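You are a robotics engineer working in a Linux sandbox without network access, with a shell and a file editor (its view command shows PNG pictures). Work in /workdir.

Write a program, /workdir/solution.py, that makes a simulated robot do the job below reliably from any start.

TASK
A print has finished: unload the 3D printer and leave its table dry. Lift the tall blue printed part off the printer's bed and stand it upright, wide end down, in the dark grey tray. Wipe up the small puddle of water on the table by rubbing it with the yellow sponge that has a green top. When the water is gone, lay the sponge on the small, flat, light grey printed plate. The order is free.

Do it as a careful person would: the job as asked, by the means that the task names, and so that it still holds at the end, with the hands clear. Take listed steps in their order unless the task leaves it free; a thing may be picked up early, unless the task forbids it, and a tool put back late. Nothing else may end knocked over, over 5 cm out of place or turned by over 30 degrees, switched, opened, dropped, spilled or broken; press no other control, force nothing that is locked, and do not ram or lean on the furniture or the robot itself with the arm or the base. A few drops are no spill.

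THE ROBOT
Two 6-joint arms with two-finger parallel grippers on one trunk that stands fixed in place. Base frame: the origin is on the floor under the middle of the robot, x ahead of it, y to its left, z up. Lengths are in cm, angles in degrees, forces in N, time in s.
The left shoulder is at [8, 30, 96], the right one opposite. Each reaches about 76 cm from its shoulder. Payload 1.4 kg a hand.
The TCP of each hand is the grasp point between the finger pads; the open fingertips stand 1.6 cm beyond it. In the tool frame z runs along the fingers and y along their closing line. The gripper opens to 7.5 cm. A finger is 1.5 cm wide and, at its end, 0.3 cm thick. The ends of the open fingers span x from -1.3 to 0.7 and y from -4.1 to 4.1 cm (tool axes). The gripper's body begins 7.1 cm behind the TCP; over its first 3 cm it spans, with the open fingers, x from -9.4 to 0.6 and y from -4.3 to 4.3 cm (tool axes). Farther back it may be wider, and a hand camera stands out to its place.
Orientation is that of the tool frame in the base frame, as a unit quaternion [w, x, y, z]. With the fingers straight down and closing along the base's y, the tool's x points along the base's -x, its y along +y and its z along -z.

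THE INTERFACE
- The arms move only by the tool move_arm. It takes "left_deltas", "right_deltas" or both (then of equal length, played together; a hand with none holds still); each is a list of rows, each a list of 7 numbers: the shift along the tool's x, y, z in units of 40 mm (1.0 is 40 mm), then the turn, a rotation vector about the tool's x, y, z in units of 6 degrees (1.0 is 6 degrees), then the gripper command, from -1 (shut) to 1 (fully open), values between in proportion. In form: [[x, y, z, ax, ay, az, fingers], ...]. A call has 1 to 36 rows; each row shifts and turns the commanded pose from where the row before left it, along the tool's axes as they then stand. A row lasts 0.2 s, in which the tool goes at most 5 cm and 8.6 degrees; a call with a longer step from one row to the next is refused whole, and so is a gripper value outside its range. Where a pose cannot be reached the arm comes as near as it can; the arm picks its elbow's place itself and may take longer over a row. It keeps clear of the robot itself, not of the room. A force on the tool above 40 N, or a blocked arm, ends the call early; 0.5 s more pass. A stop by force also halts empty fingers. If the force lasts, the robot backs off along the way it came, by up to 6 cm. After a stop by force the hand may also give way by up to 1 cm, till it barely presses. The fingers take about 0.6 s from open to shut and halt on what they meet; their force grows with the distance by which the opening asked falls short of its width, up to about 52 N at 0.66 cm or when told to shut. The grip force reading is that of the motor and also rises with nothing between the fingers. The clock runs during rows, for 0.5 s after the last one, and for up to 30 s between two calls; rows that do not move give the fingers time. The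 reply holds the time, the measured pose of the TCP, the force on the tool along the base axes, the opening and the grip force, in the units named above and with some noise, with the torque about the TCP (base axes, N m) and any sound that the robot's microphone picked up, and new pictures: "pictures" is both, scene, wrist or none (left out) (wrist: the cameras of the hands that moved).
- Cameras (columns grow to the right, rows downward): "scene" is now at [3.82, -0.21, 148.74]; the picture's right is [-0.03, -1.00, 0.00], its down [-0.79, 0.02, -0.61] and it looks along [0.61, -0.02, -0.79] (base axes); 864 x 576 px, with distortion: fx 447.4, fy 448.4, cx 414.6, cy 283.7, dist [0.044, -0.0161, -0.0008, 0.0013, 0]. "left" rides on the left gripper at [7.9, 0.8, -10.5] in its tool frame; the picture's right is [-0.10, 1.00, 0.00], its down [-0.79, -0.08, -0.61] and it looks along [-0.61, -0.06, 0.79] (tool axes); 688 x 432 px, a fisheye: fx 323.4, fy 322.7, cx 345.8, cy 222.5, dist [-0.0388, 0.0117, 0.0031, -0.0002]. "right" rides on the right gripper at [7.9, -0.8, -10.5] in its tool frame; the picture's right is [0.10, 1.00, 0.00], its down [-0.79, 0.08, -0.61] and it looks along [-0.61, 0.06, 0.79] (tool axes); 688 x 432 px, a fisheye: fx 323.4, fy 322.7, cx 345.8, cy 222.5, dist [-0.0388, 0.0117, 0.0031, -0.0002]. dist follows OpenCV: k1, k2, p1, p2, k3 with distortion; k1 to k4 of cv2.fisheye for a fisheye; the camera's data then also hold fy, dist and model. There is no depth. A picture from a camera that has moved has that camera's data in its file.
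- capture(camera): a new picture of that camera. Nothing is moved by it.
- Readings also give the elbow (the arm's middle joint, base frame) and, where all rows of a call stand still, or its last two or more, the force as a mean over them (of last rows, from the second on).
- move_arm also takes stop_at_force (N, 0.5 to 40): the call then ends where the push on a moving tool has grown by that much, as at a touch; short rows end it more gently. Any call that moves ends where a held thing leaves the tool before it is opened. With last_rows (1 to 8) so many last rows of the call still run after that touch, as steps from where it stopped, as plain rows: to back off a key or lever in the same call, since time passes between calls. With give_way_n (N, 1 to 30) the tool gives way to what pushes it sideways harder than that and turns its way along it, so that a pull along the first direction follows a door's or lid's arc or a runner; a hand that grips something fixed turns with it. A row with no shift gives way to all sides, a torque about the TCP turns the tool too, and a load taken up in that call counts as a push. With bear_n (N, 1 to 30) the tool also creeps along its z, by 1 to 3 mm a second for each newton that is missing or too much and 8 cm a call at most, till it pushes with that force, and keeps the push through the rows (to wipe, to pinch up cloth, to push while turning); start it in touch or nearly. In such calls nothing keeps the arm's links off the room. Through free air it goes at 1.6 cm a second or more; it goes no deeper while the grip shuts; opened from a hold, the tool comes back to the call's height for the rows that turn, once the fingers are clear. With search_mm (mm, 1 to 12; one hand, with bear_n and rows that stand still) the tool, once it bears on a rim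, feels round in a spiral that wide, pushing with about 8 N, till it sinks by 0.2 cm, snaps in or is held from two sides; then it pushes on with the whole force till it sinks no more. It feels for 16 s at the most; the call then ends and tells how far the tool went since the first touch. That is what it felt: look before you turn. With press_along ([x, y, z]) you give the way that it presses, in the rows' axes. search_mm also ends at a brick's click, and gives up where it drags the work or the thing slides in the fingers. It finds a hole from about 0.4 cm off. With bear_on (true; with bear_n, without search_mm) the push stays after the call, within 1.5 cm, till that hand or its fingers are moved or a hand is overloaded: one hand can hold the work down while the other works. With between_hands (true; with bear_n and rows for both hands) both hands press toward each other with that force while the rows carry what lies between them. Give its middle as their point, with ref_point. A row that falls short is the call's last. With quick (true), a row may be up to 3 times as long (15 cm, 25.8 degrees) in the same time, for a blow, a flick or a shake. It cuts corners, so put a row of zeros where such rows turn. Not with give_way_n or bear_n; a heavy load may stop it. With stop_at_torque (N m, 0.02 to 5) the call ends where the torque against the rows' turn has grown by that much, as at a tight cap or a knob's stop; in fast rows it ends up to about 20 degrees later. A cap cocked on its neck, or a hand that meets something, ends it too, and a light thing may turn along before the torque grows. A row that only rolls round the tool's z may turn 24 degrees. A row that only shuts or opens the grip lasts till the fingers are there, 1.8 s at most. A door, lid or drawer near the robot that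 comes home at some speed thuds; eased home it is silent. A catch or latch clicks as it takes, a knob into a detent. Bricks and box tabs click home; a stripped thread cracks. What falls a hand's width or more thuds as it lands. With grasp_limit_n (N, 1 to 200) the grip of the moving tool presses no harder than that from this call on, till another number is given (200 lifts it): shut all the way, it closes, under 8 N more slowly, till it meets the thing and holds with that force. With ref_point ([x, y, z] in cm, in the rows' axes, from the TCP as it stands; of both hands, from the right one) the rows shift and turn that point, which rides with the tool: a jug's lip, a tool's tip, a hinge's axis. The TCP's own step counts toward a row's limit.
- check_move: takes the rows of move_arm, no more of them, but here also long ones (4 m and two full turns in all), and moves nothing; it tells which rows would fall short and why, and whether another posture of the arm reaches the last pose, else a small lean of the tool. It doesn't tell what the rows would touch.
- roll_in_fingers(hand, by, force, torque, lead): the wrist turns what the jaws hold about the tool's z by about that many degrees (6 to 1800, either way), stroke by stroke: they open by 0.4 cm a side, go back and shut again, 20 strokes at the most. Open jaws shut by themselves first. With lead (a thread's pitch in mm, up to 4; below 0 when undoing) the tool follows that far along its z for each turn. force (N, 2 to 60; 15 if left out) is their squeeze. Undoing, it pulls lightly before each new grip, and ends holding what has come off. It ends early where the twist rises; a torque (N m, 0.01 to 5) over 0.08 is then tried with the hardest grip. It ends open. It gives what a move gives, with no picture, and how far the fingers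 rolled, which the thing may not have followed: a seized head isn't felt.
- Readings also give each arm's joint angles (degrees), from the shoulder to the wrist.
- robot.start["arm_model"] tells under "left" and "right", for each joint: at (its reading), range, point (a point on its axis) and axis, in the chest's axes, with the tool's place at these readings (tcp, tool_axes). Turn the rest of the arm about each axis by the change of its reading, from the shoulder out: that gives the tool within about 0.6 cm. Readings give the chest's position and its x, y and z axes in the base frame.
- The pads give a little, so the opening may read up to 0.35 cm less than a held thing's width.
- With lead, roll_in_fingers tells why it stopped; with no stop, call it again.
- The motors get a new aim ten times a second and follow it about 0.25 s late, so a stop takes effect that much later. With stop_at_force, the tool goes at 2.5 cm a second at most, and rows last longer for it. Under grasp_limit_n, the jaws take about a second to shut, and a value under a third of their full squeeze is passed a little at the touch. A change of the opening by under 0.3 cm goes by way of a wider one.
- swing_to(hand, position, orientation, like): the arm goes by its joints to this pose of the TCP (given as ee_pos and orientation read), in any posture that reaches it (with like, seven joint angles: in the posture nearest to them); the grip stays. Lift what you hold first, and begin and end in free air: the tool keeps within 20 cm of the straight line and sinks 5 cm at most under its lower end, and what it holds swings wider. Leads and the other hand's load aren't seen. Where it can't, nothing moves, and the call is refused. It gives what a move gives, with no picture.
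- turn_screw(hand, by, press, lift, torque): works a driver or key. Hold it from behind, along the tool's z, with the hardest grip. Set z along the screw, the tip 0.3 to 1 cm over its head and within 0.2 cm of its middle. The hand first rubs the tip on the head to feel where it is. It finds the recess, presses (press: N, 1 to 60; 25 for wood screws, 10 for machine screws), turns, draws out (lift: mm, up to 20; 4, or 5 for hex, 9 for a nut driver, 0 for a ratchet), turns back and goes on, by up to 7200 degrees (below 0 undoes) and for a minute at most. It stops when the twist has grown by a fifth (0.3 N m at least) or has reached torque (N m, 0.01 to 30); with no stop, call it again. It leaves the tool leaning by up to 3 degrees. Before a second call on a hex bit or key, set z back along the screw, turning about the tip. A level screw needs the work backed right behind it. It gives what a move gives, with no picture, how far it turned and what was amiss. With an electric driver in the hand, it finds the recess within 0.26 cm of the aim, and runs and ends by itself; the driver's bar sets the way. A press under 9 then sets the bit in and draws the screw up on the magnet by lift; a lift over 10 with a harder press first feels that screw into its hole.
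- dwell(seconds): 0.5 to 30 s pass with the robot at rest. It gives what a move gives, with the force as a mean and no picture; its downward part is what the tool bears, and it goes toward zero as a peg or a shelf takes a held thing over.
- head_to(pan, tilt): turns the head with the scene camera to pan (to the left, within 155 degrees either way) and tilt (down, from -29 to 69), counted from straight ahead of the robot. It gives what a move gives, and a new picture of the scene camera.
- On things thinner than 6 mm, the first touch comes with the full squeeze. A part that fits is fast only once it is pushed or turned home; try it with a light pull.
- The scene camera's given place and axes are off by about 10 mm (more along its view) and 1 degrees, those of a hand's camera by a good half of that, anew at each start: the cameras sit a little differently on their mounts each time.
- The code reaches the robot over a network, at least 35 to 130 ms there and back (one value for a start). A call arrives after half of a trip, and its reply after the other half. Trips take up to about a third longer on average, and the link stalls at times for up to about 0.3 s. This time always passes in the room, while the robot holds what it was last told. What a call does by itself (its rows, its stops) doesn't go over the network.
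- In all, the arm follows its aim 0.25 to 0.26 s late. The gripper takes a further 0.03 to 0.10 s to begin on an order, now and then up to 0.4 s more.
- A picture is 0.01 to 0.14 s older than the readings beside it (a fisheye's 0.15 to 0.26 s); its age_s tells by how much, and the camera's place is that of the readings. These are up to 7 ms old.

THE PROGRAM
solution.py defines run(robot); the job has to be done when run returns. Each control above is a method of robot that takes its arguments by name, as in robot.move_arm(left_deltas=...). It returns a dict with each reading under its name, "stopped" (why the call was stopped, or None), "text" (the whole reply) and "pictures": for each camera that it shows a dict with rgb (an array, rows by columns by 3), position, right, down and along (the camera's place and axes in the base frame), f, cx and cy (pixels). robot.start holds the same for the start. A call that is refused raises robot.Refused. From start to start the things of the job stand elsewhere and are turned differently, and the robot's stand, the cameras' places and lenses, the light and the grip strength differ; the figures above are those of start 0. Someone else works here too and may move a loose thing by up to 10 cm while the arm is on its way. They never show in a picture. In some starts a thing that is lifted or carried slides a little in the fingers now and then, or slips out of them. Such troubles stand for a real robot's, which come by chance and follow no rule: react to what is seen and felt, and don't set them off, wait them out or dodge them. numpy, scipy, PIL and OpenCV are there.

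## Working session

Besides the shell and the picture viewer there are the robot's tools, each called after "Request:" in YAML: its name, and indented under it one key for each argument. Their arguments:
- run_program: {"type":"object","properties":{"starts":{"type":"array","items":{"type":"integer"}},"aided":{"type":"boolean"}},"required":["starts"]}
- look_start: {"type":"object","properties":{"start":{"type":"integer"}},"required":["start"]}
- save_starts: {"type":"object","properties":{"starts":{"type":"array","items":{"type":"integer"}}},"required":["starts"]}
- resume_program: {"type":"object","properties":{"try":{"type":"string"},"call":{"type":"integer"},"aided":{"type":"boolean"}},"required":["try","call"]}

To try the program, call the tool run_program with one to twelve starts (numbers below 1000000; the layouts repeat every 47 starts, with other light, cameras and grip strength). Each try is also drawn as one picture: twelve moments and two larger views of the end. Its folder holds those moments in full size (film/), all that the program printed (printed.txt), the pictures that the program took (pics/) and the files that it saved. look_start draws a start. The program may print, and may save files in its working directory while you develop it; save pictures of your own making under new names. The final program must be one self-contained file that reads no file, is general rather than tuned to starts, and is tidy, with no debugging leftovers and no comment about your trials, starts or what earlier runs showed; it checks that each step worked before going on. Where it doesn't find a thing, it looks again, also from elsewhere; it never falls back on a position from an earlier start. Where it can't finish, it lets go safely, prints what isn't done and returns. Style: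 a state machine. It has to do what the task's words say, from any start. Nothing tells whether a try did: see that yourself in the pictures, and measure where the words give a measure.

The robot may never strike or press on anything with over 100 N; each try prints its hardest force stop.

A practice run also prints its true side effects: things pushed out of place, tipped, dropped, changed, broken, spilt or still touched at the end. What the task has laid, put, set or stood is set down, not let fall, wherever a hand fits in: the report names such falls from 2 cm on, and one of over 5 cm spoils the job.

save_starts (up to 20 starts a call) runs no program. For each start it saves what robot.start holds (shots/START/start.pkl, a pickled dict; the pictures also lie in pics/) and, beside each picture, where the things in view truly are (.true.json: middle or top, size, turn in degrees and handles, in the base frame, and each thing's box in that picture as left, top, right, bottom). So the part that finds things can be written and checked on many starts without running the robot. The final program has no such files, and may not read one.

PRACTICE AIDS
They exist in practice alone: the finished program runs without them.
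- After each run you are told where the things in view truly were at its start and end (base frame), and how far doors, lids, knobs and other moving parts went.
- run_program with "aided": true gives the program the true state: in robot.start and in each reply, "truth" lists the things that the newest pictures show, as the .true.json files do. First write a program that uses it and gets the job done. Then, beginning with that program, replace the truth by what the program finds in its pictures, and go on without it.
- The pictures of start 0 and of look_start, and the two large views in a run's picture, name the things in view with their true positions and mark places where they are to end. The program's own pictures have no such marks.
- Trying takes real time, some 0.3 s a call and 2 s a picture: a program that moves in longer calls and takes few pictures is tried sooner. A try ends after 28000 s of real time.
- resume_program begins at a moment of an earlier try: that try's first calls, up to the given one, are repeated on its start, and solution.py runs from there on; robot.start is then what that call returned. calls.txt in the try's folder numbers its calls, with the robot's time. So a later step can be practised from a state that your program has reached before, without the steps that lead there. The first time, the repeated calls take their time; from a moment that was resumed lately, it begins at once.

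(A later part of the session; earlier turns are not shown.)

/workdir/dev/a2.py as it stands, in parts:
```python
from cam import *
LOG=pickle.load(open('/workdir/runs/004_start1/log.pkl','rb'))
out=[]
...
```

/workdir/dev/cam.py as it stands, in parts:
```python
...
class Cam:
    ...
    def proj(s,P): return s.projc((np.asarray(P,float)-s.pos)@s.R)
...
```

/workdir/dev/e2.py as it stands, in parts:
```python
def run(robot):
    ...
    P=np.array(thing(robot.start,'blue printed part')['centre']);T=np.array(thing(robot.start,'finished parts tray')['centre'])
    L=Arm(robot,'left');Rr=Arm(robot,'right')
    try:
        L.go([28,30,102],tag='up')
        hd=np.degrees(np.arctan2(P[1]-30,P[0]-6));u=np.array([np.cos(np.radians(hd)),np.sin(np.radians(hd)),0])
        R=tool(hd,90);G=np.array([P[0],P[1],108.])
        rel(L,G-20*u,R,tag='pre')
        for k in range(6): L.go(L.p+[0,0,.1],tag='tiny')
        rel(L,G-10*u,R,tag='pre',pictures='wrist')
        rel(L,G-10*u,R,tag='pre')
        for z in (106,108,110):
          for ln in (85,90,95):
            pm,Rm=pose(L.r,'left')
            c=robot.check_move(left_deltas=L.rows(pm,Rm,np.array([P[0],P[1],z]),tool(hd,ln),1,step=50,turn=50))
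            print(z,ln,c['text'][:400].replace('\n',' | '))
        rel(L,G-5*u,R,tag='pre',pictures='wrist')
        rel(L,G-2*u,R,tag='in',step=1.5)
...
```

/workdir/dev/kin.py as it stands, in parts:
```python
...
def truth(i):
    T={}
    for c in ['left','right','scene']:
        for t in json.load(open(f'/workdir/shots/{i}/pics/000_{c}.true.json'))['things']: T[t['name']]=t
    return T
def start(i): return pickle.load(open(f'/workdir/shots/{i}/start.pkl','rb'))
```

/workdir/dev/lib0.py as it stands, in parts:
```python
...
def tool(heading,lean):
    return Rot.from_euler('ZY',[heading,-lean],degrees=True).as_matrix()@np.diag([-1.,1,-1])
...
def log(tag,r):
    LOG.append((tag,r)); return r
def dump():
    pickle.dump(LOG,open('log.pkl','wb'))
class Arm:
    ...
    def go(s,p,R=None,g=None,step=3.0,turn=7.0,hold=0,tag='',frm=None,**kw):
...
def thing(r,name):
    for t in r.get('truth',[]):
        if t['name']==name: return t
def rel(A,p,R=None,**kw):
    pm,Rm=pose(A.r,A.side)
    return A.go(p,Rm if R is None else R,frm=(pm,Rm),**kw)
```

View /workdir/runs/005_start18/film.png

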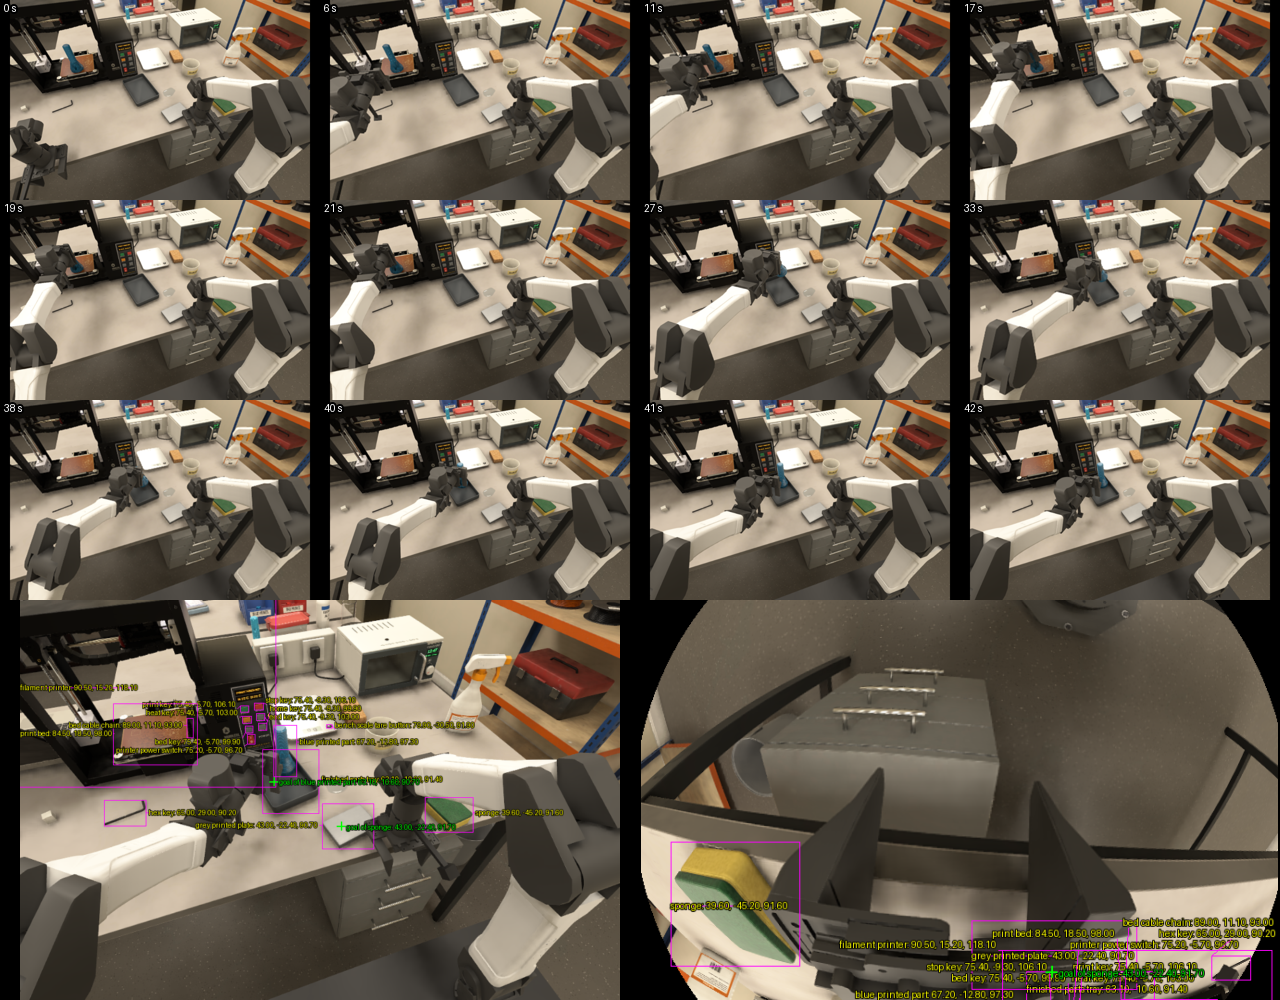

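```bash
cd /workdir/dev; cat > mont.py <<'E'
import sys,pickle,cv2,numpy as np
run,cam=sys.argv[1],sys.argv[2];tags=sys.argv[3].split(',') if len(sys.argv)>3 and sys.argv[3]!='all' else None
sc=float(sys.argv[4]) if len(sys.argv)>4 else .75
import glob
LOG=pickle.load(open(glob.glob(f'/workdir/runs/{run}*')[0]+'/log.pkl','rb'))
ims=[]
for k,(tag,r) in enumerate(LOG):
    if cam in r.get('pictures',{}) and (tags is None or tag in tags):
        im=cv2.resize(r['pictures'][cam]['rgb'],None,fx=sc,fy=sc,interpolation=cv2.INTER_AREA)
        cv2.putText(im,f'{k} {tag}',(5,im.shape[0]-8),0,.5,(255,255,0));ims.append(im)
n=3
while len(ims)%n: ims.append(ims[0]*0)
cv2.imwrite('/workdir/dev/z.jpg',np.vstack([np.hstack(ims[i:i+n]) for i in range(0,len(ims),n)])[...,::-1])
E
python3 mont.py 005 left pre,in,shut,lift,out,over,open,back; python3 - <<'E'
import pickle
LOG=pickle.load(open('/workdir/runs/005_start18/log.pkl','rb'))
for tag,r in LOG:
    if tag in('in','shut','lift','out','over'):
        print(tag,r['left_ee_pos'],[t for t in r['truth'] if t['name']=='blue printed part'],r['left_wrist_torque'])
print(LOG[-2][1]['text'])
print([k for k in LOG[-2][1]])
E
```

```text
in [79.1, 19.14, 107.89] [{'name': 'blue printed part', 'centre': [81.0, 18.9, 105.8], 'size': [6.3, 6.3, 13.8], 'yaw': -90.0, 'tilt': 0, 'foot_top_z': [98.9, 112.7]}] [-0.03, -0.04, 0.02]
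in [80.06, 18.99, 106.93] [{'name': 'blue printed part', 'centre': [81.0, 18.9, 105.8], 'size': [6.3, 6.3, 13.8], 'yaw': -90.0, 'tilt': 0, 'foot_top_z': [98.9, 112.7]}] [-0.01, 0.05, 0.04]
in [80.13, 18.98, 108.68] [{'name': 'blue printed part', 'centre': [81.0, 18.9, 105.8], 'size': [6.3, 6.3, 13.8], 'yaw': -90.0, 'tilt': 0, 'foot_top_z': [98.9, 112.7]}] [-0.01, -0.08, 0.07]
shut [80.38, 18.9, 107.09] [{'name': 'blue printed part', 'centre': [81.1, 18.9, 105.8], 'size': [6.3, 6.3, 13.8], 'yaw': -90.0, 'tilt': 0, 'foot_top_z': [98.8, 112.7]}] [0.05, 0.06, -0.04]
lift [79.7, 18.91, 107.45] [{'name': 'blue printed part', 'centre': [80.3, 19.0, 105.8], 'size': [6.3, 6.3, 13.8], 'yaw': -91.0, 'tilt': 1, 'foot_top_z': [98.9, 112.8]}] [-0.04, -0.02, -0.03]
out [67.68, 20.75, 108.0] [{'name': 'blue printed part', 'centre': [69.2, 20.6, 106.8], 'size': [6.3, 6.3, 13.8], 'yaw': -91.0, 'tilt': 23, 'foot_top_z': [99.1, 114.5]}] [0.02, 0.1, 0.02]
over [62.77, -10.36, 108.03] [{'name': 'blue printed part', 'centre': [63.9, -11.4, 106.6], 'size': [6.3, 6.3, 13.8], 'yaw': -118.0, 'tilt': 22, 'foot_top_z': [99.0, 114.1]}] [-0.11, -0.07, 0.06]
time: 40.2
left_ee_pos: [63.21, -10.72, 101.26]
left_orientation: [0.66, 0.225, 0.687, -0.204]
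left_wrist_force: [0.9, -0.3, 1.1]
left_mean force: [0.11, -0.34, 1.26]
left_wrist_torque: [0.03, 0.07, 0.02]
left_width: 7.49
left_gripper_force: 0.0
left_joint angles: [35.6, 49.3, 0.0, 69.3, -26.1, 90.3, -0.9]
left_elbow: [23.88, 17.21, 113.18]
right_ee_pos: [30.66, -30.25, 88.46]
right_orientation: [0.003, 0.001, 1.0, -0.003]
right_wrist_force: [1.2, 0.4, 0.0]
right_mean force: [-0.14, -0.11, -0.18]
right_wrist_torque: [-0.02, 0.01, -0.02]
right_width: 7.49
right_gripper_force: 0.1
right_joint angles: [-0.3, 7.9, 0.0, 118.3, 53.5, 90.4, -0.2]
right_elbow: [11.61, -30.0, 122.1]
left joints allow a turn about the tool's z of: [110.0, -110.0]
chest position: [0.01, -0.01, 96.0]
chest axes: [[1.0, 0.0, 0.0], [0.0, 1.0, 0.0], [0.0, 0.0, 1.0]]
head pan, tilt: [-16.7, 47.8]
['stopped', 'text', 'time', 'left_ee_pos', 'left_orientation', 'left_wrist_force', 'left_mean force', 'left_wrist_torque', 'left_width', 'left_gripper_force', 'left_joint angles', 'left_elbow', 'right_ee_pos', 'right_orientation', 'right_wrist_force', 'right_mean force', 'right_wrist_torque', 'right_width', 'right_gripper_force', 'right_joint angles', 'right_elbow', "left joints allow a turn about the tool's z of", 'chest position', 'chest axes', 'head pan, tilt', 'truth', 'pictures']
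```

View /workdir/dev/z.jpg

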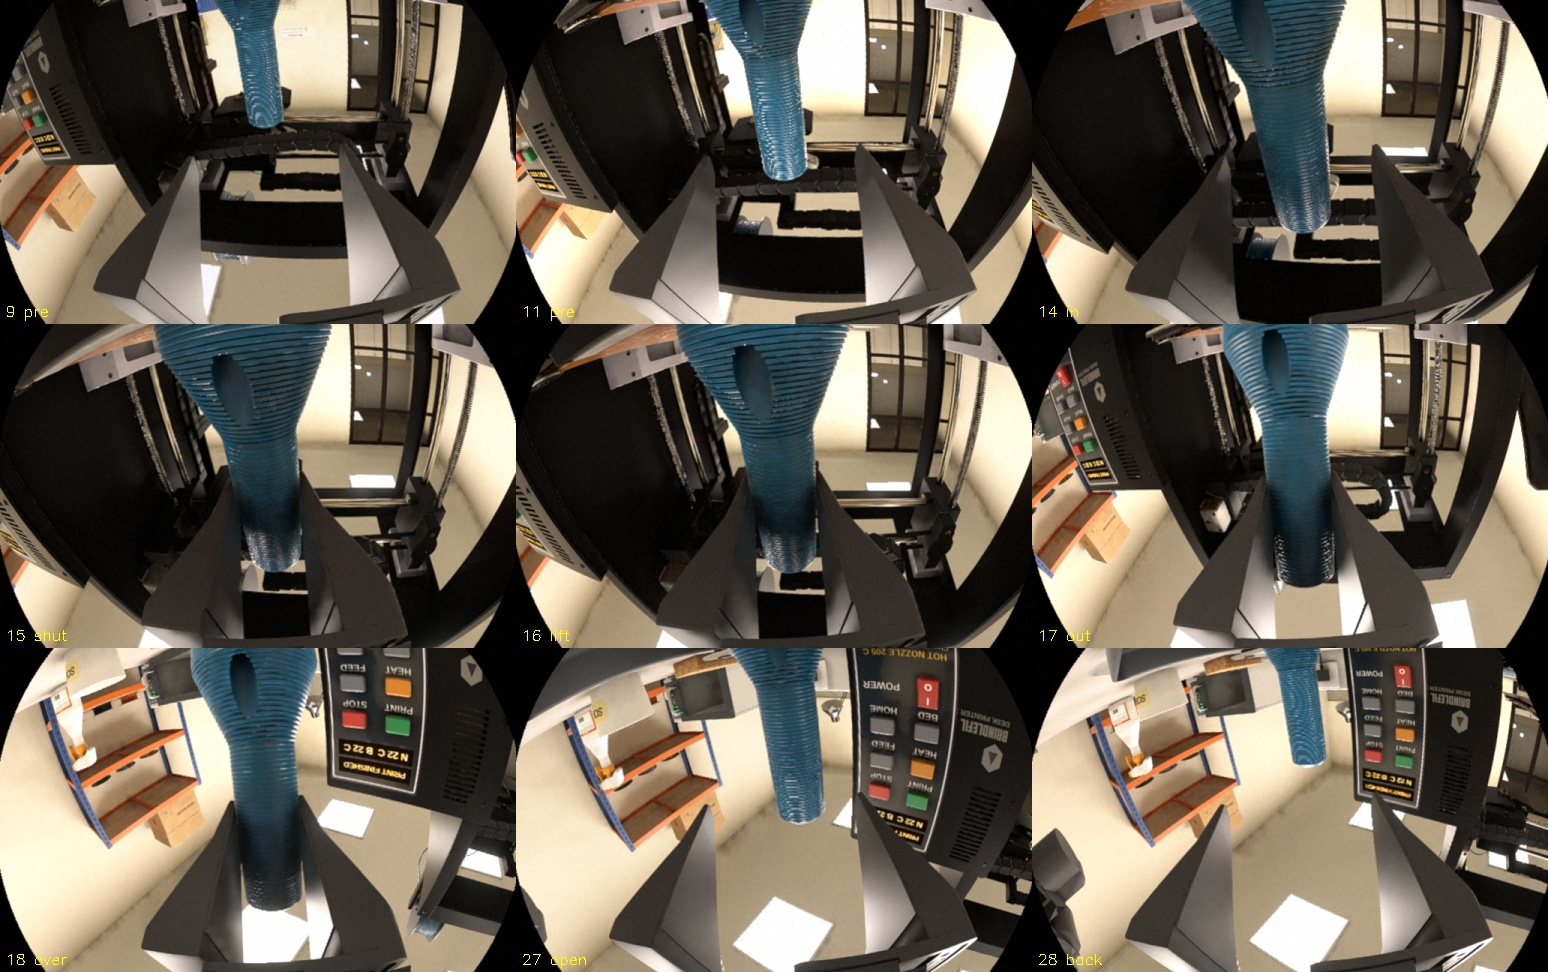

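```bash
cd /workdir; cat > dev/e3.py <<'E'
def run(robot):
    log('start',robot.start)
    S=thing(robot.start,'sponge');G=thing(robot.start,'grey printed plate')
    L=Arm(robot,'left');A=Arm(robot,'right')
    try:
        rel(L,[50,32,104],tool(0,90),tag='L')
        rel(L,[50,32,102],tool(0,90),tag='L')
        for k in range(9): L.go(L.p-[0,0,.6],step=.3,hold=2,tag='Ldown')
        L.go(L.p+[0,0,8],tag='Lup')
        rel(L,[28,34,102],tool(10,10),tag='Lhome')
        c=np.array(S['corners']);e=c[1]-c[0];e2=c[2]-c[1]
        if np.hypot(*e[:2])<np.hypot(*e2[:2]): e=e2
        yaw=np.degrees(np.arctan2(e[1],e[0]));p=np.array(S['centre']);p[2]=92.9
        rad=np.degrees(np.arctan2(p[1]+30,p[0]-6));hd=rad+(yaw-rad+90)%180-90
        R=tool(hd,32)
        rel(A,p-R[:,2]*12,R,tag='hover',pictures='both')
        rel(A,p-R[:,2]*6,R,tag='hover',pictures='both')
        rel(A,p-R[:,2]*6,R,tag='hover')
        rel(A,p,R,step=1,tag='at')
        rel(A,p,R,step=1,tag='at',pictures='both')
        A.go(A.p,g=-1,hold=6,grasp_limit_n=12,tag='shut',pictures='both')
        print(thing(A.r,'sponge'))
        A.go(A.p+[0,0,6],tag='lift',pictures='both')
        print(thing(A.r,'sponge'))
        W=np.array([53.,-11,92.9]);hd=np.degrees(np.arctan2(W[1]+30,W[0]-6));R=tool(hd,32)
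        rel(A,W+[0,0,4],R,tag='over',pictures='both')
        rel(A,W+[0,0,2],R,tag='over')
        for k in range(6):
            A.go(A.p-[0,0,.7],step=.4,hold=2,tag='down');print(thing(A.r,'sponge'))
        u=np.array([np.cos(np.radians(hd)),np.sin(np.radians(hd)),0]);v=np.array([-u[1],u[0],0])
        c=A.p.copy()
        for k in range(2):
            A.go(c+v*3,step=1,tag='rub');A.go(c-v*3,step=1,tag='rub',pictures='both' if k else 'none');print(thing(A.r,'sponge'))
        A.go(A.p+[0,0,7],tag='up')
        rel(A,[40,-25,100],tool(10,32),tag='away',pictures='both')
        g=np.array(G['centre']);g[2]=94.3
        R=tool(G['yaw'],32)
        rel(A,g+[0,0,3],R,tag='plate',pictures='both')
        rel(A,g,R,step=1,tag='plate')
        rel(A,g,R,step=1,tag='plate',pictures='both');print(thing(A.r,'sponge'))
        A.go(A.p,g=1,hold=4,tag='open')
        A.go(A.p-R[:,2]*8,tag='back',pictures='both')
        rel(A,[28,-36,102],tool(-10,10),tag='home',pictures='both')
    finally:
        dump()
E
cat dev/lib0.py dev/e3.py > solution.py
```

```text
(no output)
```

Request:
run_program:
  starts: [0]
  aided: true

```text
start 0: the program ran to its end; ended at 65 s after 40 calls; force stops 0; side effects: sponge was laid on the spill, not wiped over it; picture: runs/006_start0/film.png
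truly, at the start (base frame, cm): blue printed part middle [76.0, 33.9, 105.8], turned -90.0 degrees; finished parts tray middle [57.8, 9.9, 91.4], turned 7.0 degrees; sponge middle [41.1, -19.2, 91.6]; grey printed plate middle [36.7, -6.5, 90.7], turned 63.0 degrees; hex key middle [60.0, 44.0, 90.2], turned -78.0 degrees; bed cleaner spray trigger middle [60.5, -56.7, 108.0], turned to -0.0 degrees (shut 0.0, open 20.0); bed cleaner spray middle [62.0, -54.0, 101.2], turned 60.0 degrees; pliers middle [42.2, 69.9, 90.8], turned -90.0 degrees; heat key middle [70.4, 9.3, 103.0], slid to -0.0 (shut 0.0, open 0.3); print key middle [70.4, 9.3, 106.1], slid to -0.0 (shut 0.0, open 0.3)
truly, at the end (base frame, cm): blue printed part middle [76.0, 33.9, 105.8], turned -90.0 degrees; finished parts tray middle [57.8, 9.9, 91.4], turned 7.0 degrees; sponge middle [36.8, -6.4, 93.0]; grey printed plate middle [36.8, -6.4, 90.7], turned 62.0 degrees; hex key middle [60.0, 44.0, 90.2], turned -78.0 degrees; scrap tub middle [63.0, -27.0, 93.5], turned -90.0 degrees; bed cleaner spray middle [62.0, -54.0, 101.2], turned 60.0 degrees; bed cleaner spray trigger middle [60.5, -56.7, 108.0], turned to -0.0 degrees (shut 0.0, open 20.0); pliers middle [42.2, 69.9, 90.8], turned -90.0 degrees
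truly, parts that move: bed cleaner spray trigger turns from 0 (shut) to 20 (open) degrees: -0 at the start, -0 to -0 on the way, -0 at the end; heat key slides from 0 (shut) to 3 (open) mm: -0 at the start, -0 to -0 on the way, -0 at the end; print key slides from 0 (shut) to 3 (open) mm: -0 at the start, -0 to -0 on the way, -0 at the end; print bed slides from 0 (shut) to 170 (open) mm: 170 at the start, 170 to 170 on the way, 170 at the end; bed key slides from 0 (shut) to 3 (open) mm: -0 at the start, -0 to -0 on the way, -0 at the end; printer power switch turns from -14 (shut) to 14 (open) degrees: 14 at the start, 14 to 14 on the way, 14 at the end; stop key slides from 0 (shut) to 3 (open) mm: -0 at the start, -0 to -0 on the way, -0 at the end; feed key slides from 0 (shut) to 3 (open) mm: -0 at the start, -0 to -0 on the way, -0 at the end
=3.2 gf=8.3 q=[19.0, 33.1, 0.0, 77.8, 33.7, 86.0, -2.7] stop=None
{'name': 'sponge', 'centre': [54.5, -11.6, 91.7], 'corners': [[59.6, -12.7, 90.4], [56.9, -7.0, 90.8], [49.3, -10.3, 90.7], [51.7, -16.1, 92.9]], 'top_z': 93.6}
[rub] t=49.5 want [51.88 -8.22 90.7 ] got [53.42 -8.95 92.81] d=[ 1.54 -0.73  2.11] rot=[-0.19 -4.32 -0.47] F=[0.2, -1.9, 5.0] w=3.2 gf=9.1 q=[24.9, 33.0, 0.0, 78.3, 32.9, 93.5, 1.7] stop=None
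[rub] t=51.5 want [ 54.12 -13.78  90.7 ] got [ 54.71 -11.9   92.75] d=[0.59 1.88 2.05] rot=[ 3.4  -2.94  1.75] F=[-4.0, 1.5, 3.4] w=3.2 gf=8.2 q=[19.2, 33.2, 0.0, 78.2, 32.7, 85.7, -2.6] stop=None
{'name': 'sponge', 'centre': [54.6, -11.2, 91.7], 'corners': [[59.7, -12.3, 90.4], [57.1, -6.6, 90.9], [49.4, -9.8, 90.7], [51.8, -15.7, 92.8]], 'top_z': 93.6}
[up] t=52.7 want [ 54.12 -13.78  97.7 ] got [ 53.96 -13.56  97.71] d=[-0.16  0.22  0.01] rot=[0.64 0.39 0.63] F=[-10.0, -3.2, -3.5] w=3.2 gf=6.9 q=[18.2, 33.7, 0.0, 64.4, 50.1, 87.0, -3.3] stop=None
[away] t=54.6 want [ 40. -25. 100.] got [ 40.53 -24.84 100.08] d=[0.53 0.16 0.08] rot=[-0.69 -0.35  0.41] F=[4.3, 1.1, 2.6] w=3.2 gf=7.9 q=[8.5, -3.0, 0.0, 105.9, 44.9, 89.6, -2.0] stop=None
[plate] t=56.8 want [36.7 -6.5 97.3] got [36.4  -7.08 97.17] d=[-0.3  -0.58 -0.13] rot=[-0.11  0.26 -1.12] F=[-5.9, -4.5, -4.6] w=3.2 gf=7.4 q=[33.3, 6.4, 0.0, 102.1, 43.0, 75.3, -24.8] stop=None
[plate] t=58.0 want [36.7 -6.5 94.3] got [36.9  -6.34 94.85] d=[0.2  0.16 0.55] rot=[ 0.13 -0.2  -0.02] F=[-0.5, 0.0, 1.8] w=3.2 gf=7.6 q=[33.8, 8.5, 0.0, 105.1, 37.4, 75.1, -25.3] stop=None
[plate] t=58.8 want [36.7 -6.5 94.3] got [37.1  -6.24 94.53] d=[0.4  0.26 0.23] rot=[ 0.58 -0.87 -0.17] F=[2.8, 1.6, 4.7] w=3.2 gf=8.6 q=[33.7, 8.5, 0.0, 106.2, 35.7, 75.0, -25.3] stop=None
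{'name': 'sponge', 'centre': [37.2, -6.1, 93.1], 'corners': [[42.0, -3.9, 92.0], [36.3, -1.0, 92.0], [32.5, -8.5, 91.9], [38.2, -11.4, 92.0]], 'top_z': 94.9}
[open] t=60.6 want [36.7 -6.5 94.3] got [36.94 -6.31 94.22] d=[ 0.24  0.19 -0.08] rot=[ 0.33 -0.71  0.37] F=[-0.8, -0.8, 0.5] w=7.48 gf=0.0 q=[33.8, 8.5, 0.0, 106.7, 35.5, 74.9, -25.8] stop=None
[back] t=61.7 want [ 34.78 -10.28 101.08] got [ 34.62 -10.22  99.98] d=[-0.16  0.06 -1.1 ] rot=[-0.94  0.61  0.49] F=[-1.5, 1.0, -4.0] w=7.48 gf=0.0 q=[30.3, 0.5, 0.0, 101.6, 51.4, 73.5, -29.3] stop=None
[home] t=64.5 want [ 28. -36. 102.] got [ 28.15 -36.02 102.04] d=[ 0.15 -0.02  0.04] rot=[ 1.24 -0.59  0.55] F=[-1.0, 1.0, -1.9] w=7.48 gf=0.1 q=[-15.8, -8.3, 0.0, 102.2, 76.0, 87.6, -6.1] stop=None
```

```bash
cd /workdir; head -42 runs/006_start0/printed.txt | cut -c1-230; cd dev; python3 mont.py 006 scene all 0.66
```

```text
[L] t=3.2 want [ 50.  32. 104.] got [ 50.13  32.   104.3 ] d=[0.13 0.   0.3 ] rot=[ 0.16 -0.16 -0.  ] F=[0.7, -1.1, 1.4] w=7.52 gf=0.1 q=[-4.1, -6.7, 0.0, 143.1, -46.7, 85.8, -0.2] stop=None
[L] t=3.9 want [ 50.  32. 102.] got [ 50.07  32.   102.03] d=[0.07 0.   0.03] rot=[ 0.16 -0.   -0.  ] F=[1.0, -0.8, 3.3] w=7.52 gf=0.1 q=[-4.1, -3.1, 0.0, 146.1, -53.0, 85.8, -0.2] stop=None
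[Ldown] t=5.3 want [ 50.   32.  101.4] got [ 49.98  32.   101.3 ] d=[-0.02  0.   -0.1 ] rot=[ 0.16 -0.   -0.  ] F=[-0.9, -0.8, 1.4] w=7.52 gf=0.1 q=[-4.2, -1.9, 0.0, 147.1, -55.2, 85.8, -0.2] stop=None
[Ldown] t=6.7 want [ 50.   32.  100.8] got [ 50.06  32.04 100.78] d=[ 0.06  0.04 -0.02] rot=[ 0.32 -0.16 -0.  ] F=[-0.1, -0.9, 2.5] w=7.52 gf=0.0 q=[-4.2, -0.6, 0.0, 147.6, -57.1, 85.8, -0.2] stop=None
[Ldown] t=8.0 want [ 50.   32.  100.2] got [ 49.95  32.11 100.17] d=[-0.05  0.11 -0.03] rot=[ 0.32 -0.16 -0.  ] F=[0.7, -0.7, 2.5] w=7.52 gf=0.0 q=[-4.4, 0.4, 0.0, 148.5, -59.1, 85.6, -0.2] stop=None
[Ldown] t=9.4 want [50.  32.  99.6] got [49.93 32.06 99.69] d=[-0.07  0.06  0.09] rot=[-0.   -0.32 -0.16] F=[0.9, -0.4, 1.5] w=7.52 gf=0.0 q=[-4.3, 1.6, 0.0, 149.1, -61.0, 85.7, 0.0] stop=None
[Ldown] t=10.8 want [50. 32. 99.] got [49.95 32.09 99.92] d=[-0.05  0.09  0.92] rot=[ 0.16 -1.62 -0.  ] F=[-1.3, -0.7, 4.8] w=7.52 gf=0.1 q=[-4.3, 2.2, 0.0, 149.5, -63.3, 85.6, 0.0] stop=None
[Ldown] t=12.1 want [50.  32.  98.4] got [ 50.04  32.07 100.19] d=[0.04 0.07 1.79] rot=[ 0.24 -3.16 -0.08] F=[-2.7, -0.2, 7.4] w=7.52 gf=0.1 q=[-4.3, 3.0, 0.0, 149.9, -66.1, 85.6, 0.0] stop=None
[Ldown] t=13.5 want [50.  32.  97.8] got [ 50.12  32.09 100.49] d=[0.12 0.09 2.69] rot=[ 0.32 -4.94 -0.  ] F=[-3.4, -1.6, 8.8] w=7.52 gf=0.1 q=[-4.4, 4.1, 0.0, 150.3, -69.3, 85.6, 0.0] stop=None
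[Ldown] t=14.8 want [50.  32.  97.2] got [ 50.35  32.13 100.76] d=[0.35 0.13 3.56] rot=[ 0.49 -6.57 -0.  ] F=[-4.4, -1.1, 10.8] w=7.52 gf=0.0 q=[-4.4, 5.5, 0.0, 150.3, -72.5, 85.7, 0.0] stop=None
[Ldown] t=16.2 want [50.  32.  96.6] got [ 50.39  32.09 101.04] d=[0.39 0.09 4.44] rot=[ 0.65 -8.28 -0.  ] F=[-6.3, -0.3, 12.8] w=7.52 gf=0.0 q=[-4.3, 6.7, 0.0, 150.6, -75.6, 85.7, 0.0] stop=None
[Lup] t=17.4 want [ 50.   32.  104.6] got [ 49.66  32.01 103.71] d=[-0.34  0.01 -0.89] rot=[-0.08  0.49  0.08] F=[-2.6, -1.6, -3.1] w=7.52 gf=0.0 q=[-4.3, -7.2, 0.0, 144.3, -46.6, 85.7, 0.0] stop=None
[Lhome] t=20.4 want [ 28.  34. 102.] got [ 28.12  33.72 102.46] d=[ 0.12 -0.28  0.46] rot=[-0.47 -0.41 -0.25] F=[-2.9, -1.2, -4.2] w=7.52 gf=0.0 q=[-9.9, -9.4, 0.0, 102.0, 77.1, 89.5, 0.0] stop=None
[hover] t=22.9 want [ 34.78 -18.49 103.08] got [ 34.52 -18.64 102.92] d=[-0.26 -0.15 -0.16] rot=[0.   0.76 0.32] F=[-2.9, -3.3, -3.4] w=7.52 gf=0.1 q=[26.7, -8.2, 0.0, 103.2, 58.1, 106.4, 28.9] stop=None
[hover] t=24.1 want [ 37.94 -18.84  97.99] got [ 38.27 -18.58  98.52] d=[0.33 0.26 0.53] rot=[ 0.26 -1.33 -0.18] F=[-1.4, -0.4, 1.4] w=7.52 gf=0.0 q=[24.0, -3.3, 0.0, 109.5, 44.1, 105.9, 26.5] stop=None
[hover] t=24.9 want [ 37.94 -18.84  97.99] got [ 38.17 -18.76  98.03] d=[0.23 0.08 0.04] rot=[ 0.05 -0.33 -0.49] F=[0.7, 2.0, 1.9] w=7.52 gf=0.0 q=[23.6, -2.6, 0.0, 109.7, 44.4, 105.6, 26.4] stop=None
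[at] t=26.6 want [ 41.1 -19.2  92.9] got [ 40.75 -19.29  92.87] d=[-0.35 -0.09 -0.03] rot=[-0.45  0.53  0.19] F=[-0.3, 1.1, 1.1] w=7.52 gf=0.1 q=[20.9, 4.5, 0.0, 114.1, 33.0, 104.2, 23.4] stop=None
[at] t=27.4 want [ 41.1 -19.2  92.9] got [ 41.   -19.17  92.67] d=[-0.1   0.03 -0.23] rot=[-0.21  0.29  0.15] F=[-1.9, -1.0, 0.8] w=7.52 gf=0.0 q=[20.9, 4.9, 0.0, 114.3, 32.1, 104.1, 23.4] stop=None
[shut] t=32.2 want [ 41.1 -19.2  92.9] got [ 41.33 -19.16  92.83] d=[ 0.23  0.04 -0.07] rot=[ 0.33 -0.35  0.19] F=[-1.9, 0.5, 1.7] w=3.52 gf=7.3 q=[20.6, 4.8, 0.0, 114.1, 31.5, 103.7, 23.4] stop=None
{'name': 'sponge', 'centre': [41.2, -19.0, 91.7], 'corners': [[45.7, -16.3, 90.5], [37.2, -15.5, 90.5], [36.6, -21.8, 90.5], [45.1, -22.6, 90.5]], 'top_z': 93.3}
[lift] t=33.7 want [ 41.1 -19.2  98.9] got [ 40.87 -19.3   97.87] d=[-0.23 -0.1  -1.03] rot=[-0.17  1.1   0.14] F=[-0.7, -0.8, -2.1] w=3.2 gf=7.7 q=[20.5, 3.3, 0.0, 103.7, 45.0, 103.6, 23.3] stop=None
{'name': 'sponge', 'centre': [40.8, -19.2, 96.3], 'corners': [[45.2, -16.4, 95.2], [36.9, -15.6, 95.2], [36.3, -22.0, 95.2], [44.5, -22.9, 95.2]], 'top_z': 98.3}
[over] t=35.3 want [ 53.  -11.   96.9] got [ 53.2  -11.05  97.7 ] d=[ 0.2  -0.05  0.8 ] rot=[ 0.39 -1.03 -0.5 ] F=[-9.6, -3.7, -3.9] w=3.2 gf=7.7 q=[21.9, 32.7, 0.0, 66.4, 47.7, 90.2, 0.2] stop=None
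[over] t=36.1 want [ 53.  -11.   94.9] got [ 53.14 -11.    95.49] d=[0.14 0.   0.59] rot=[ 0.   -0.29 -0.08] F=[5.2, 2.0, 2.2] w=3.2 gf=7.7 q=[22.0, 33.3, 0.0, 70.3, 44.1, 90.1, 0.0] stop=None
[down] t=37.4 want [ 53.  -11.   94.2] got [ 53.02 -11.11  94.55] d=[ 0.02 -0.11  0.35] rot=[-0.07  0.06 -0.08] F=[1.2, 0.1, 1.6] w=3.2 gf=7.4 q=[22.0, 33.3, 0.0, 72.3, 42.5, 90.1, 0.0] stop=None
{'name': 'sponge', 'centre': [53.1, -11.1, 93.0], 'corners': [[58.1, -12.6, 91.9], [55.7, -6.6, 91.8], [48.0, -9.7, 91.7], [50.4, -15.7, 91.8]], 'top_z': 94.9}
[down] t=38.8 want [ 53.  -11.   93.5] got [ 53.13 -11.04  94.09] d=[ 0.13 -0.04  0.59] rot=[-0.03 -0.3   0.03] F=[0.1, -0.4, 1.9] w=3.2 gf=7.9 q=[22.0, 33.3, 0.0, 73.4, 41.1, 90.1, -0.1] stop=None
{'name': 'sponge', 'centre': [53.2, -11.0, 92.5], 'corners': [[58.2, -12.5, 91.5], [55.8, -6.5, 91.4], [48.1, -9.7, 91.3], [50.5, -15.6, 91.3]], 'top_z': 94.5}
[down] t=40.1 want [ 53.  -11.   92.8] got [ 53.14 -11.02  93.32] d=[ 0.14 -0.02  0.52] rot=[-0.01 -0.4   0.03] F=[1.4, 1.0, 2.4] w=3.2 gf=8.1 q=[22.0, 33.4, 0.0, 75.1, 39.1, 90.1, -0.1] stop=None
{'name': 'sponge', 'centre': [53.2, -11.0, 91.9], 'corners': [[58.2, -12.5, 90.8], [55.8, -6.5, 90.7], [48.1, -9.7, 90.6], [50.5, -15.6, 90.7]], 'top_z': 93.7}
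[down] t=41.5 want [ 53.  -11.   92.1] got [ 53.28 -10.98  92.94] d=[0.28 0.02 0.84] rot=[ 0.23 -0.87 -0.03] F=[2.4, -0.1, 4.0] w=3.2 gf=8.6 q=[22.0, 33.4, 0.0, 76.1, 37.6, 90.1, -0.1] stop=None
{'name': 'sponge', 'centre': [53.3, -11.0, 91.7], 'corners': [[58.3, -12.4, 90.6], [56.0, -6.5, 90.5], [48.1, -9.7, 90.5], [50.6, -15.6, 90.6]], 'top_z': 93.4}
[down] t=42.9 want [ 53.  -11.   91.4] got [ 53.39 -10.95  92.75] d=[0.39 0.05 1.35] rot=[ 0.29 -1.2  -0.05] F=[1.7, 1.1, 6.0] w=3.2 gf=9.0 q=[21.9, 33.4, 0.0, 76.7, 36.6, 90.1, -0.2] stop=None
{'name': 'sponge', 'centre': [53.4, -11.0, 91.7], 'corners': [[58.4, -12.3, 90.5], [56.0, -6.5, 90.4], [48.2, -9.7, 90.5], [50.6, -15.6, 90.6]], 'top_z': 93.4}
[down] t=44.2 want [ 53.  -11.   90.7] got [ 53.5  -10.93  92.54] d=[0.5  0.07 1.84] rot=[ 0.59 -1.76  0.13] F=[1.9, 0.9, 7.3] w=3.2 gf=9.7 q=[21.9, 33.1, 0.0, 77.9, 35.1, 90.1, -0.2] stop=None
{'name': 'sponge', 'centre': [53.4, -10.9, 91.6], 'corners': [[58.5, -12.3, 90.4], [56.1, -6.5, 90.3], [48.2, -9.7, 90.5], [50.7, -15.5, 90.6]], 'top_z': 93.4}
[rub] t=45.6 want [51.88 -8.22 90.7 ] got [53.06 -9.55 92.71] d=[ 1.18 -1.33  2.01] rot=[-1.28 -3.17 -0.85] F=[-3.6, -4.9, 3.5] w=3.2 gf=8.8 q=[24.6, 33.0, 0.0, 77.9, 34.8, 94.0, 1.6] stop=None
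[rub] t=47.6 want [ 54.12 -13.78  90.7 ] got [ 54.59 -12.21  92.83] d=[0.47 1.57 2.13] rot=[ 2.87 -2.52  1.61] F=[0.6, 2.6, 5.0] w=3.2 gf=8.3 q=[19.0, 33.1, 0.0, 77.8, 33.7, 86.0, -2.7] stop=None
{'name': 'sponge', 'centre': [54.5, -11.6, 91.7], 'corners': [[59.6, -12.7, 90.4], [56.9, -7.0, 90.8], [49.3, -10.3, 90.7], [51.7, -16.1, 92.9]], 'top_z': 93.6}
[rub] t=49.5 want [51.88 -8.22 90.7 ] got [53.42 -8.95 92.81] d=[ 1.54 -0.73  2.11] rot=[-0.19 -4.32 -0.47] F=[0.2, -1.9, 5.0] w=3.2 gf=9.1 q=[24.9, 33.0, 0.0, 78.3, 32.9, 93.5, 1.7] stop=None
[rub] t=51.5 want [ 54.12 -13.78  90.7 ] got [ 54.71 -11.9   92.75] d=[0.59 1.88 2.05] rot=[ 3.4  -2.94  1.75] F=[-4.0, 1.5, 3.4] w=3.2 gf=8.2 q=[19.2, 33.2, 0.0, 78.2, 32.7, 85.7, -2.6] stop=None
{'name': 'sponge', 'centre': [54.6, -11.2, 91.7], 'corners': [[59.7, -12.3, 90.4], [57.1, -6.6, 90.9], [49.4, -9.8, 90.7], [51.8, -15.7, 92.8]], 'top_z': 93.6}
```

View /workdir/dev/z.jpg

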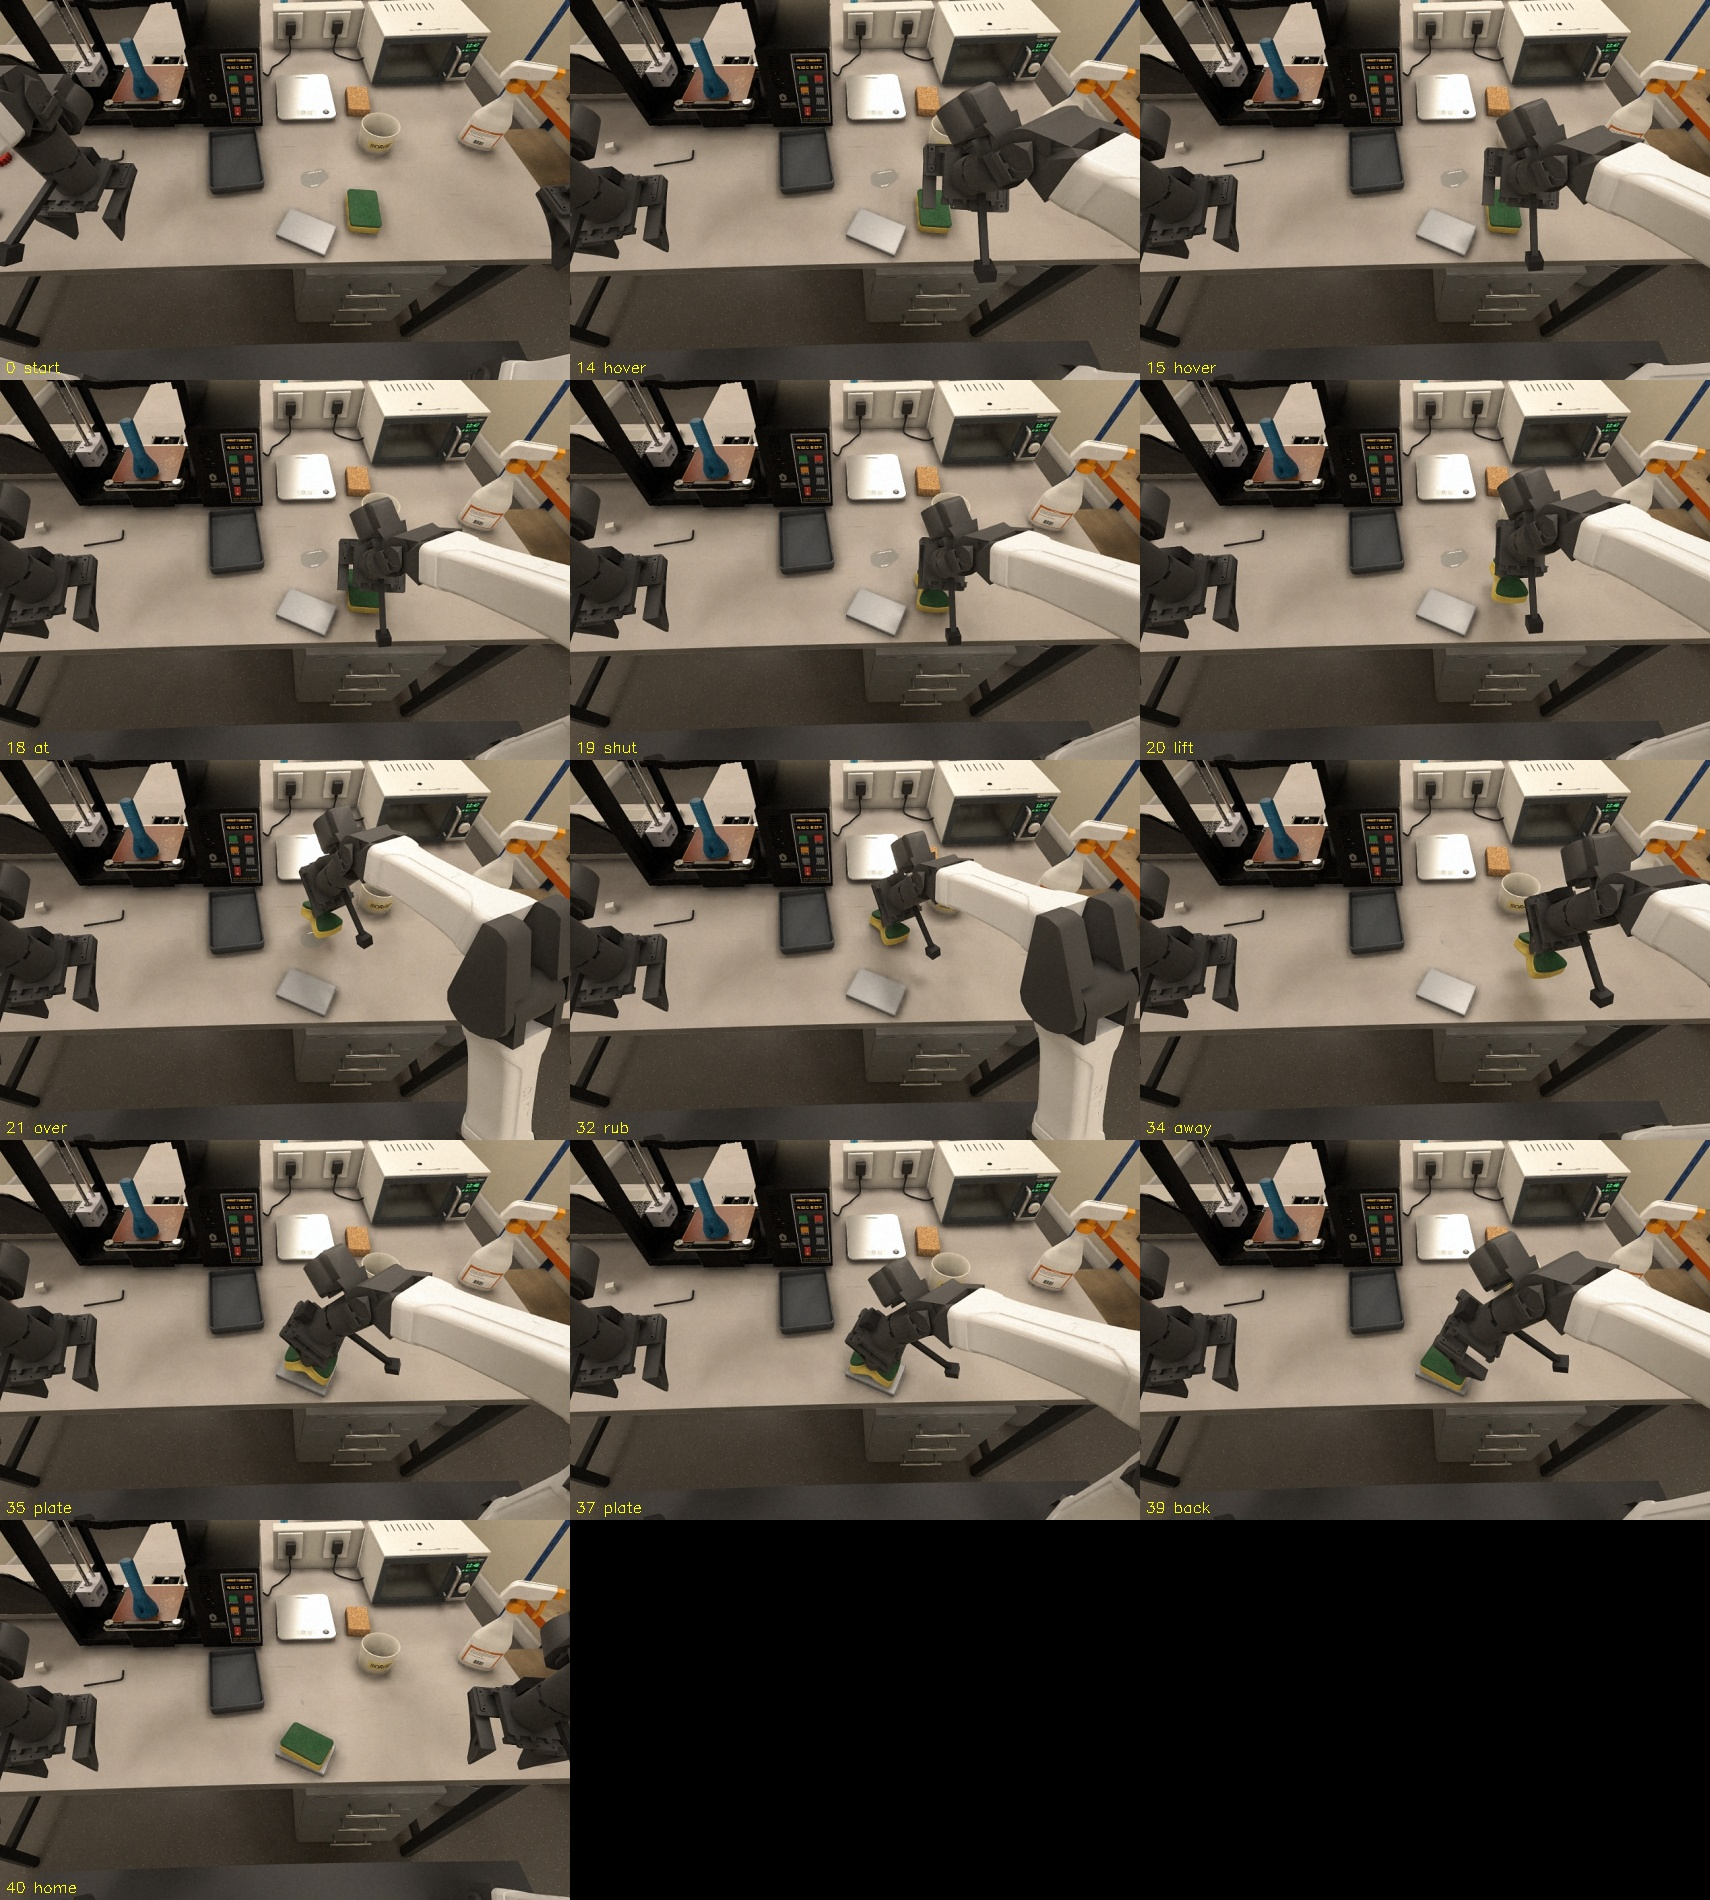

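```bash
cd /workdir/dev; python3 mont.py 006 right hover,at,shut,over,plate,back,away 0.7; cp z.jpg z1.jpg; cat > a3.py <<'E'
from cam import *
from kin import *
import os
ids=sorted(int(d) for d in os.listdir('/workdir/shots'))
ims=[]
for i in ids:
    C=Cam(start(i)['pictures']['scene']);P=truth(i)['blue printed part']['centre']
    c=np.array([53+P[0]-76,-11+P[1]-33.9])
    y,x=np.meshgrid(np.arange(9,-9,-.1),np.arange(9,-9,-.1))
    u=C.proj(np.stack([c[0]+x,c[1]+y,x*0+90],-1)).astype('float32')
    im=cv2.remap(C.rgb,u[...,0],u[...,1],cv2.INTER_CUBIC).astype(float)
    im=np.clip((im/np.median(im,axis=(0,1))-1)*400+140,0,255).astype('uint8')
    cv2.putText(im,str(i),(3,14),0,.5,(255,0,0));ims.append(im)
while len(ims)%8: ims.append(ims[0]*0)
cv2.imwrite('z.jpg',np.vstack([np.hstack(ims[i:i+8]) for i in range(0,len(ims),8)])[...,::-1])
E
python3 a3.py
```

```text
(no output)
```

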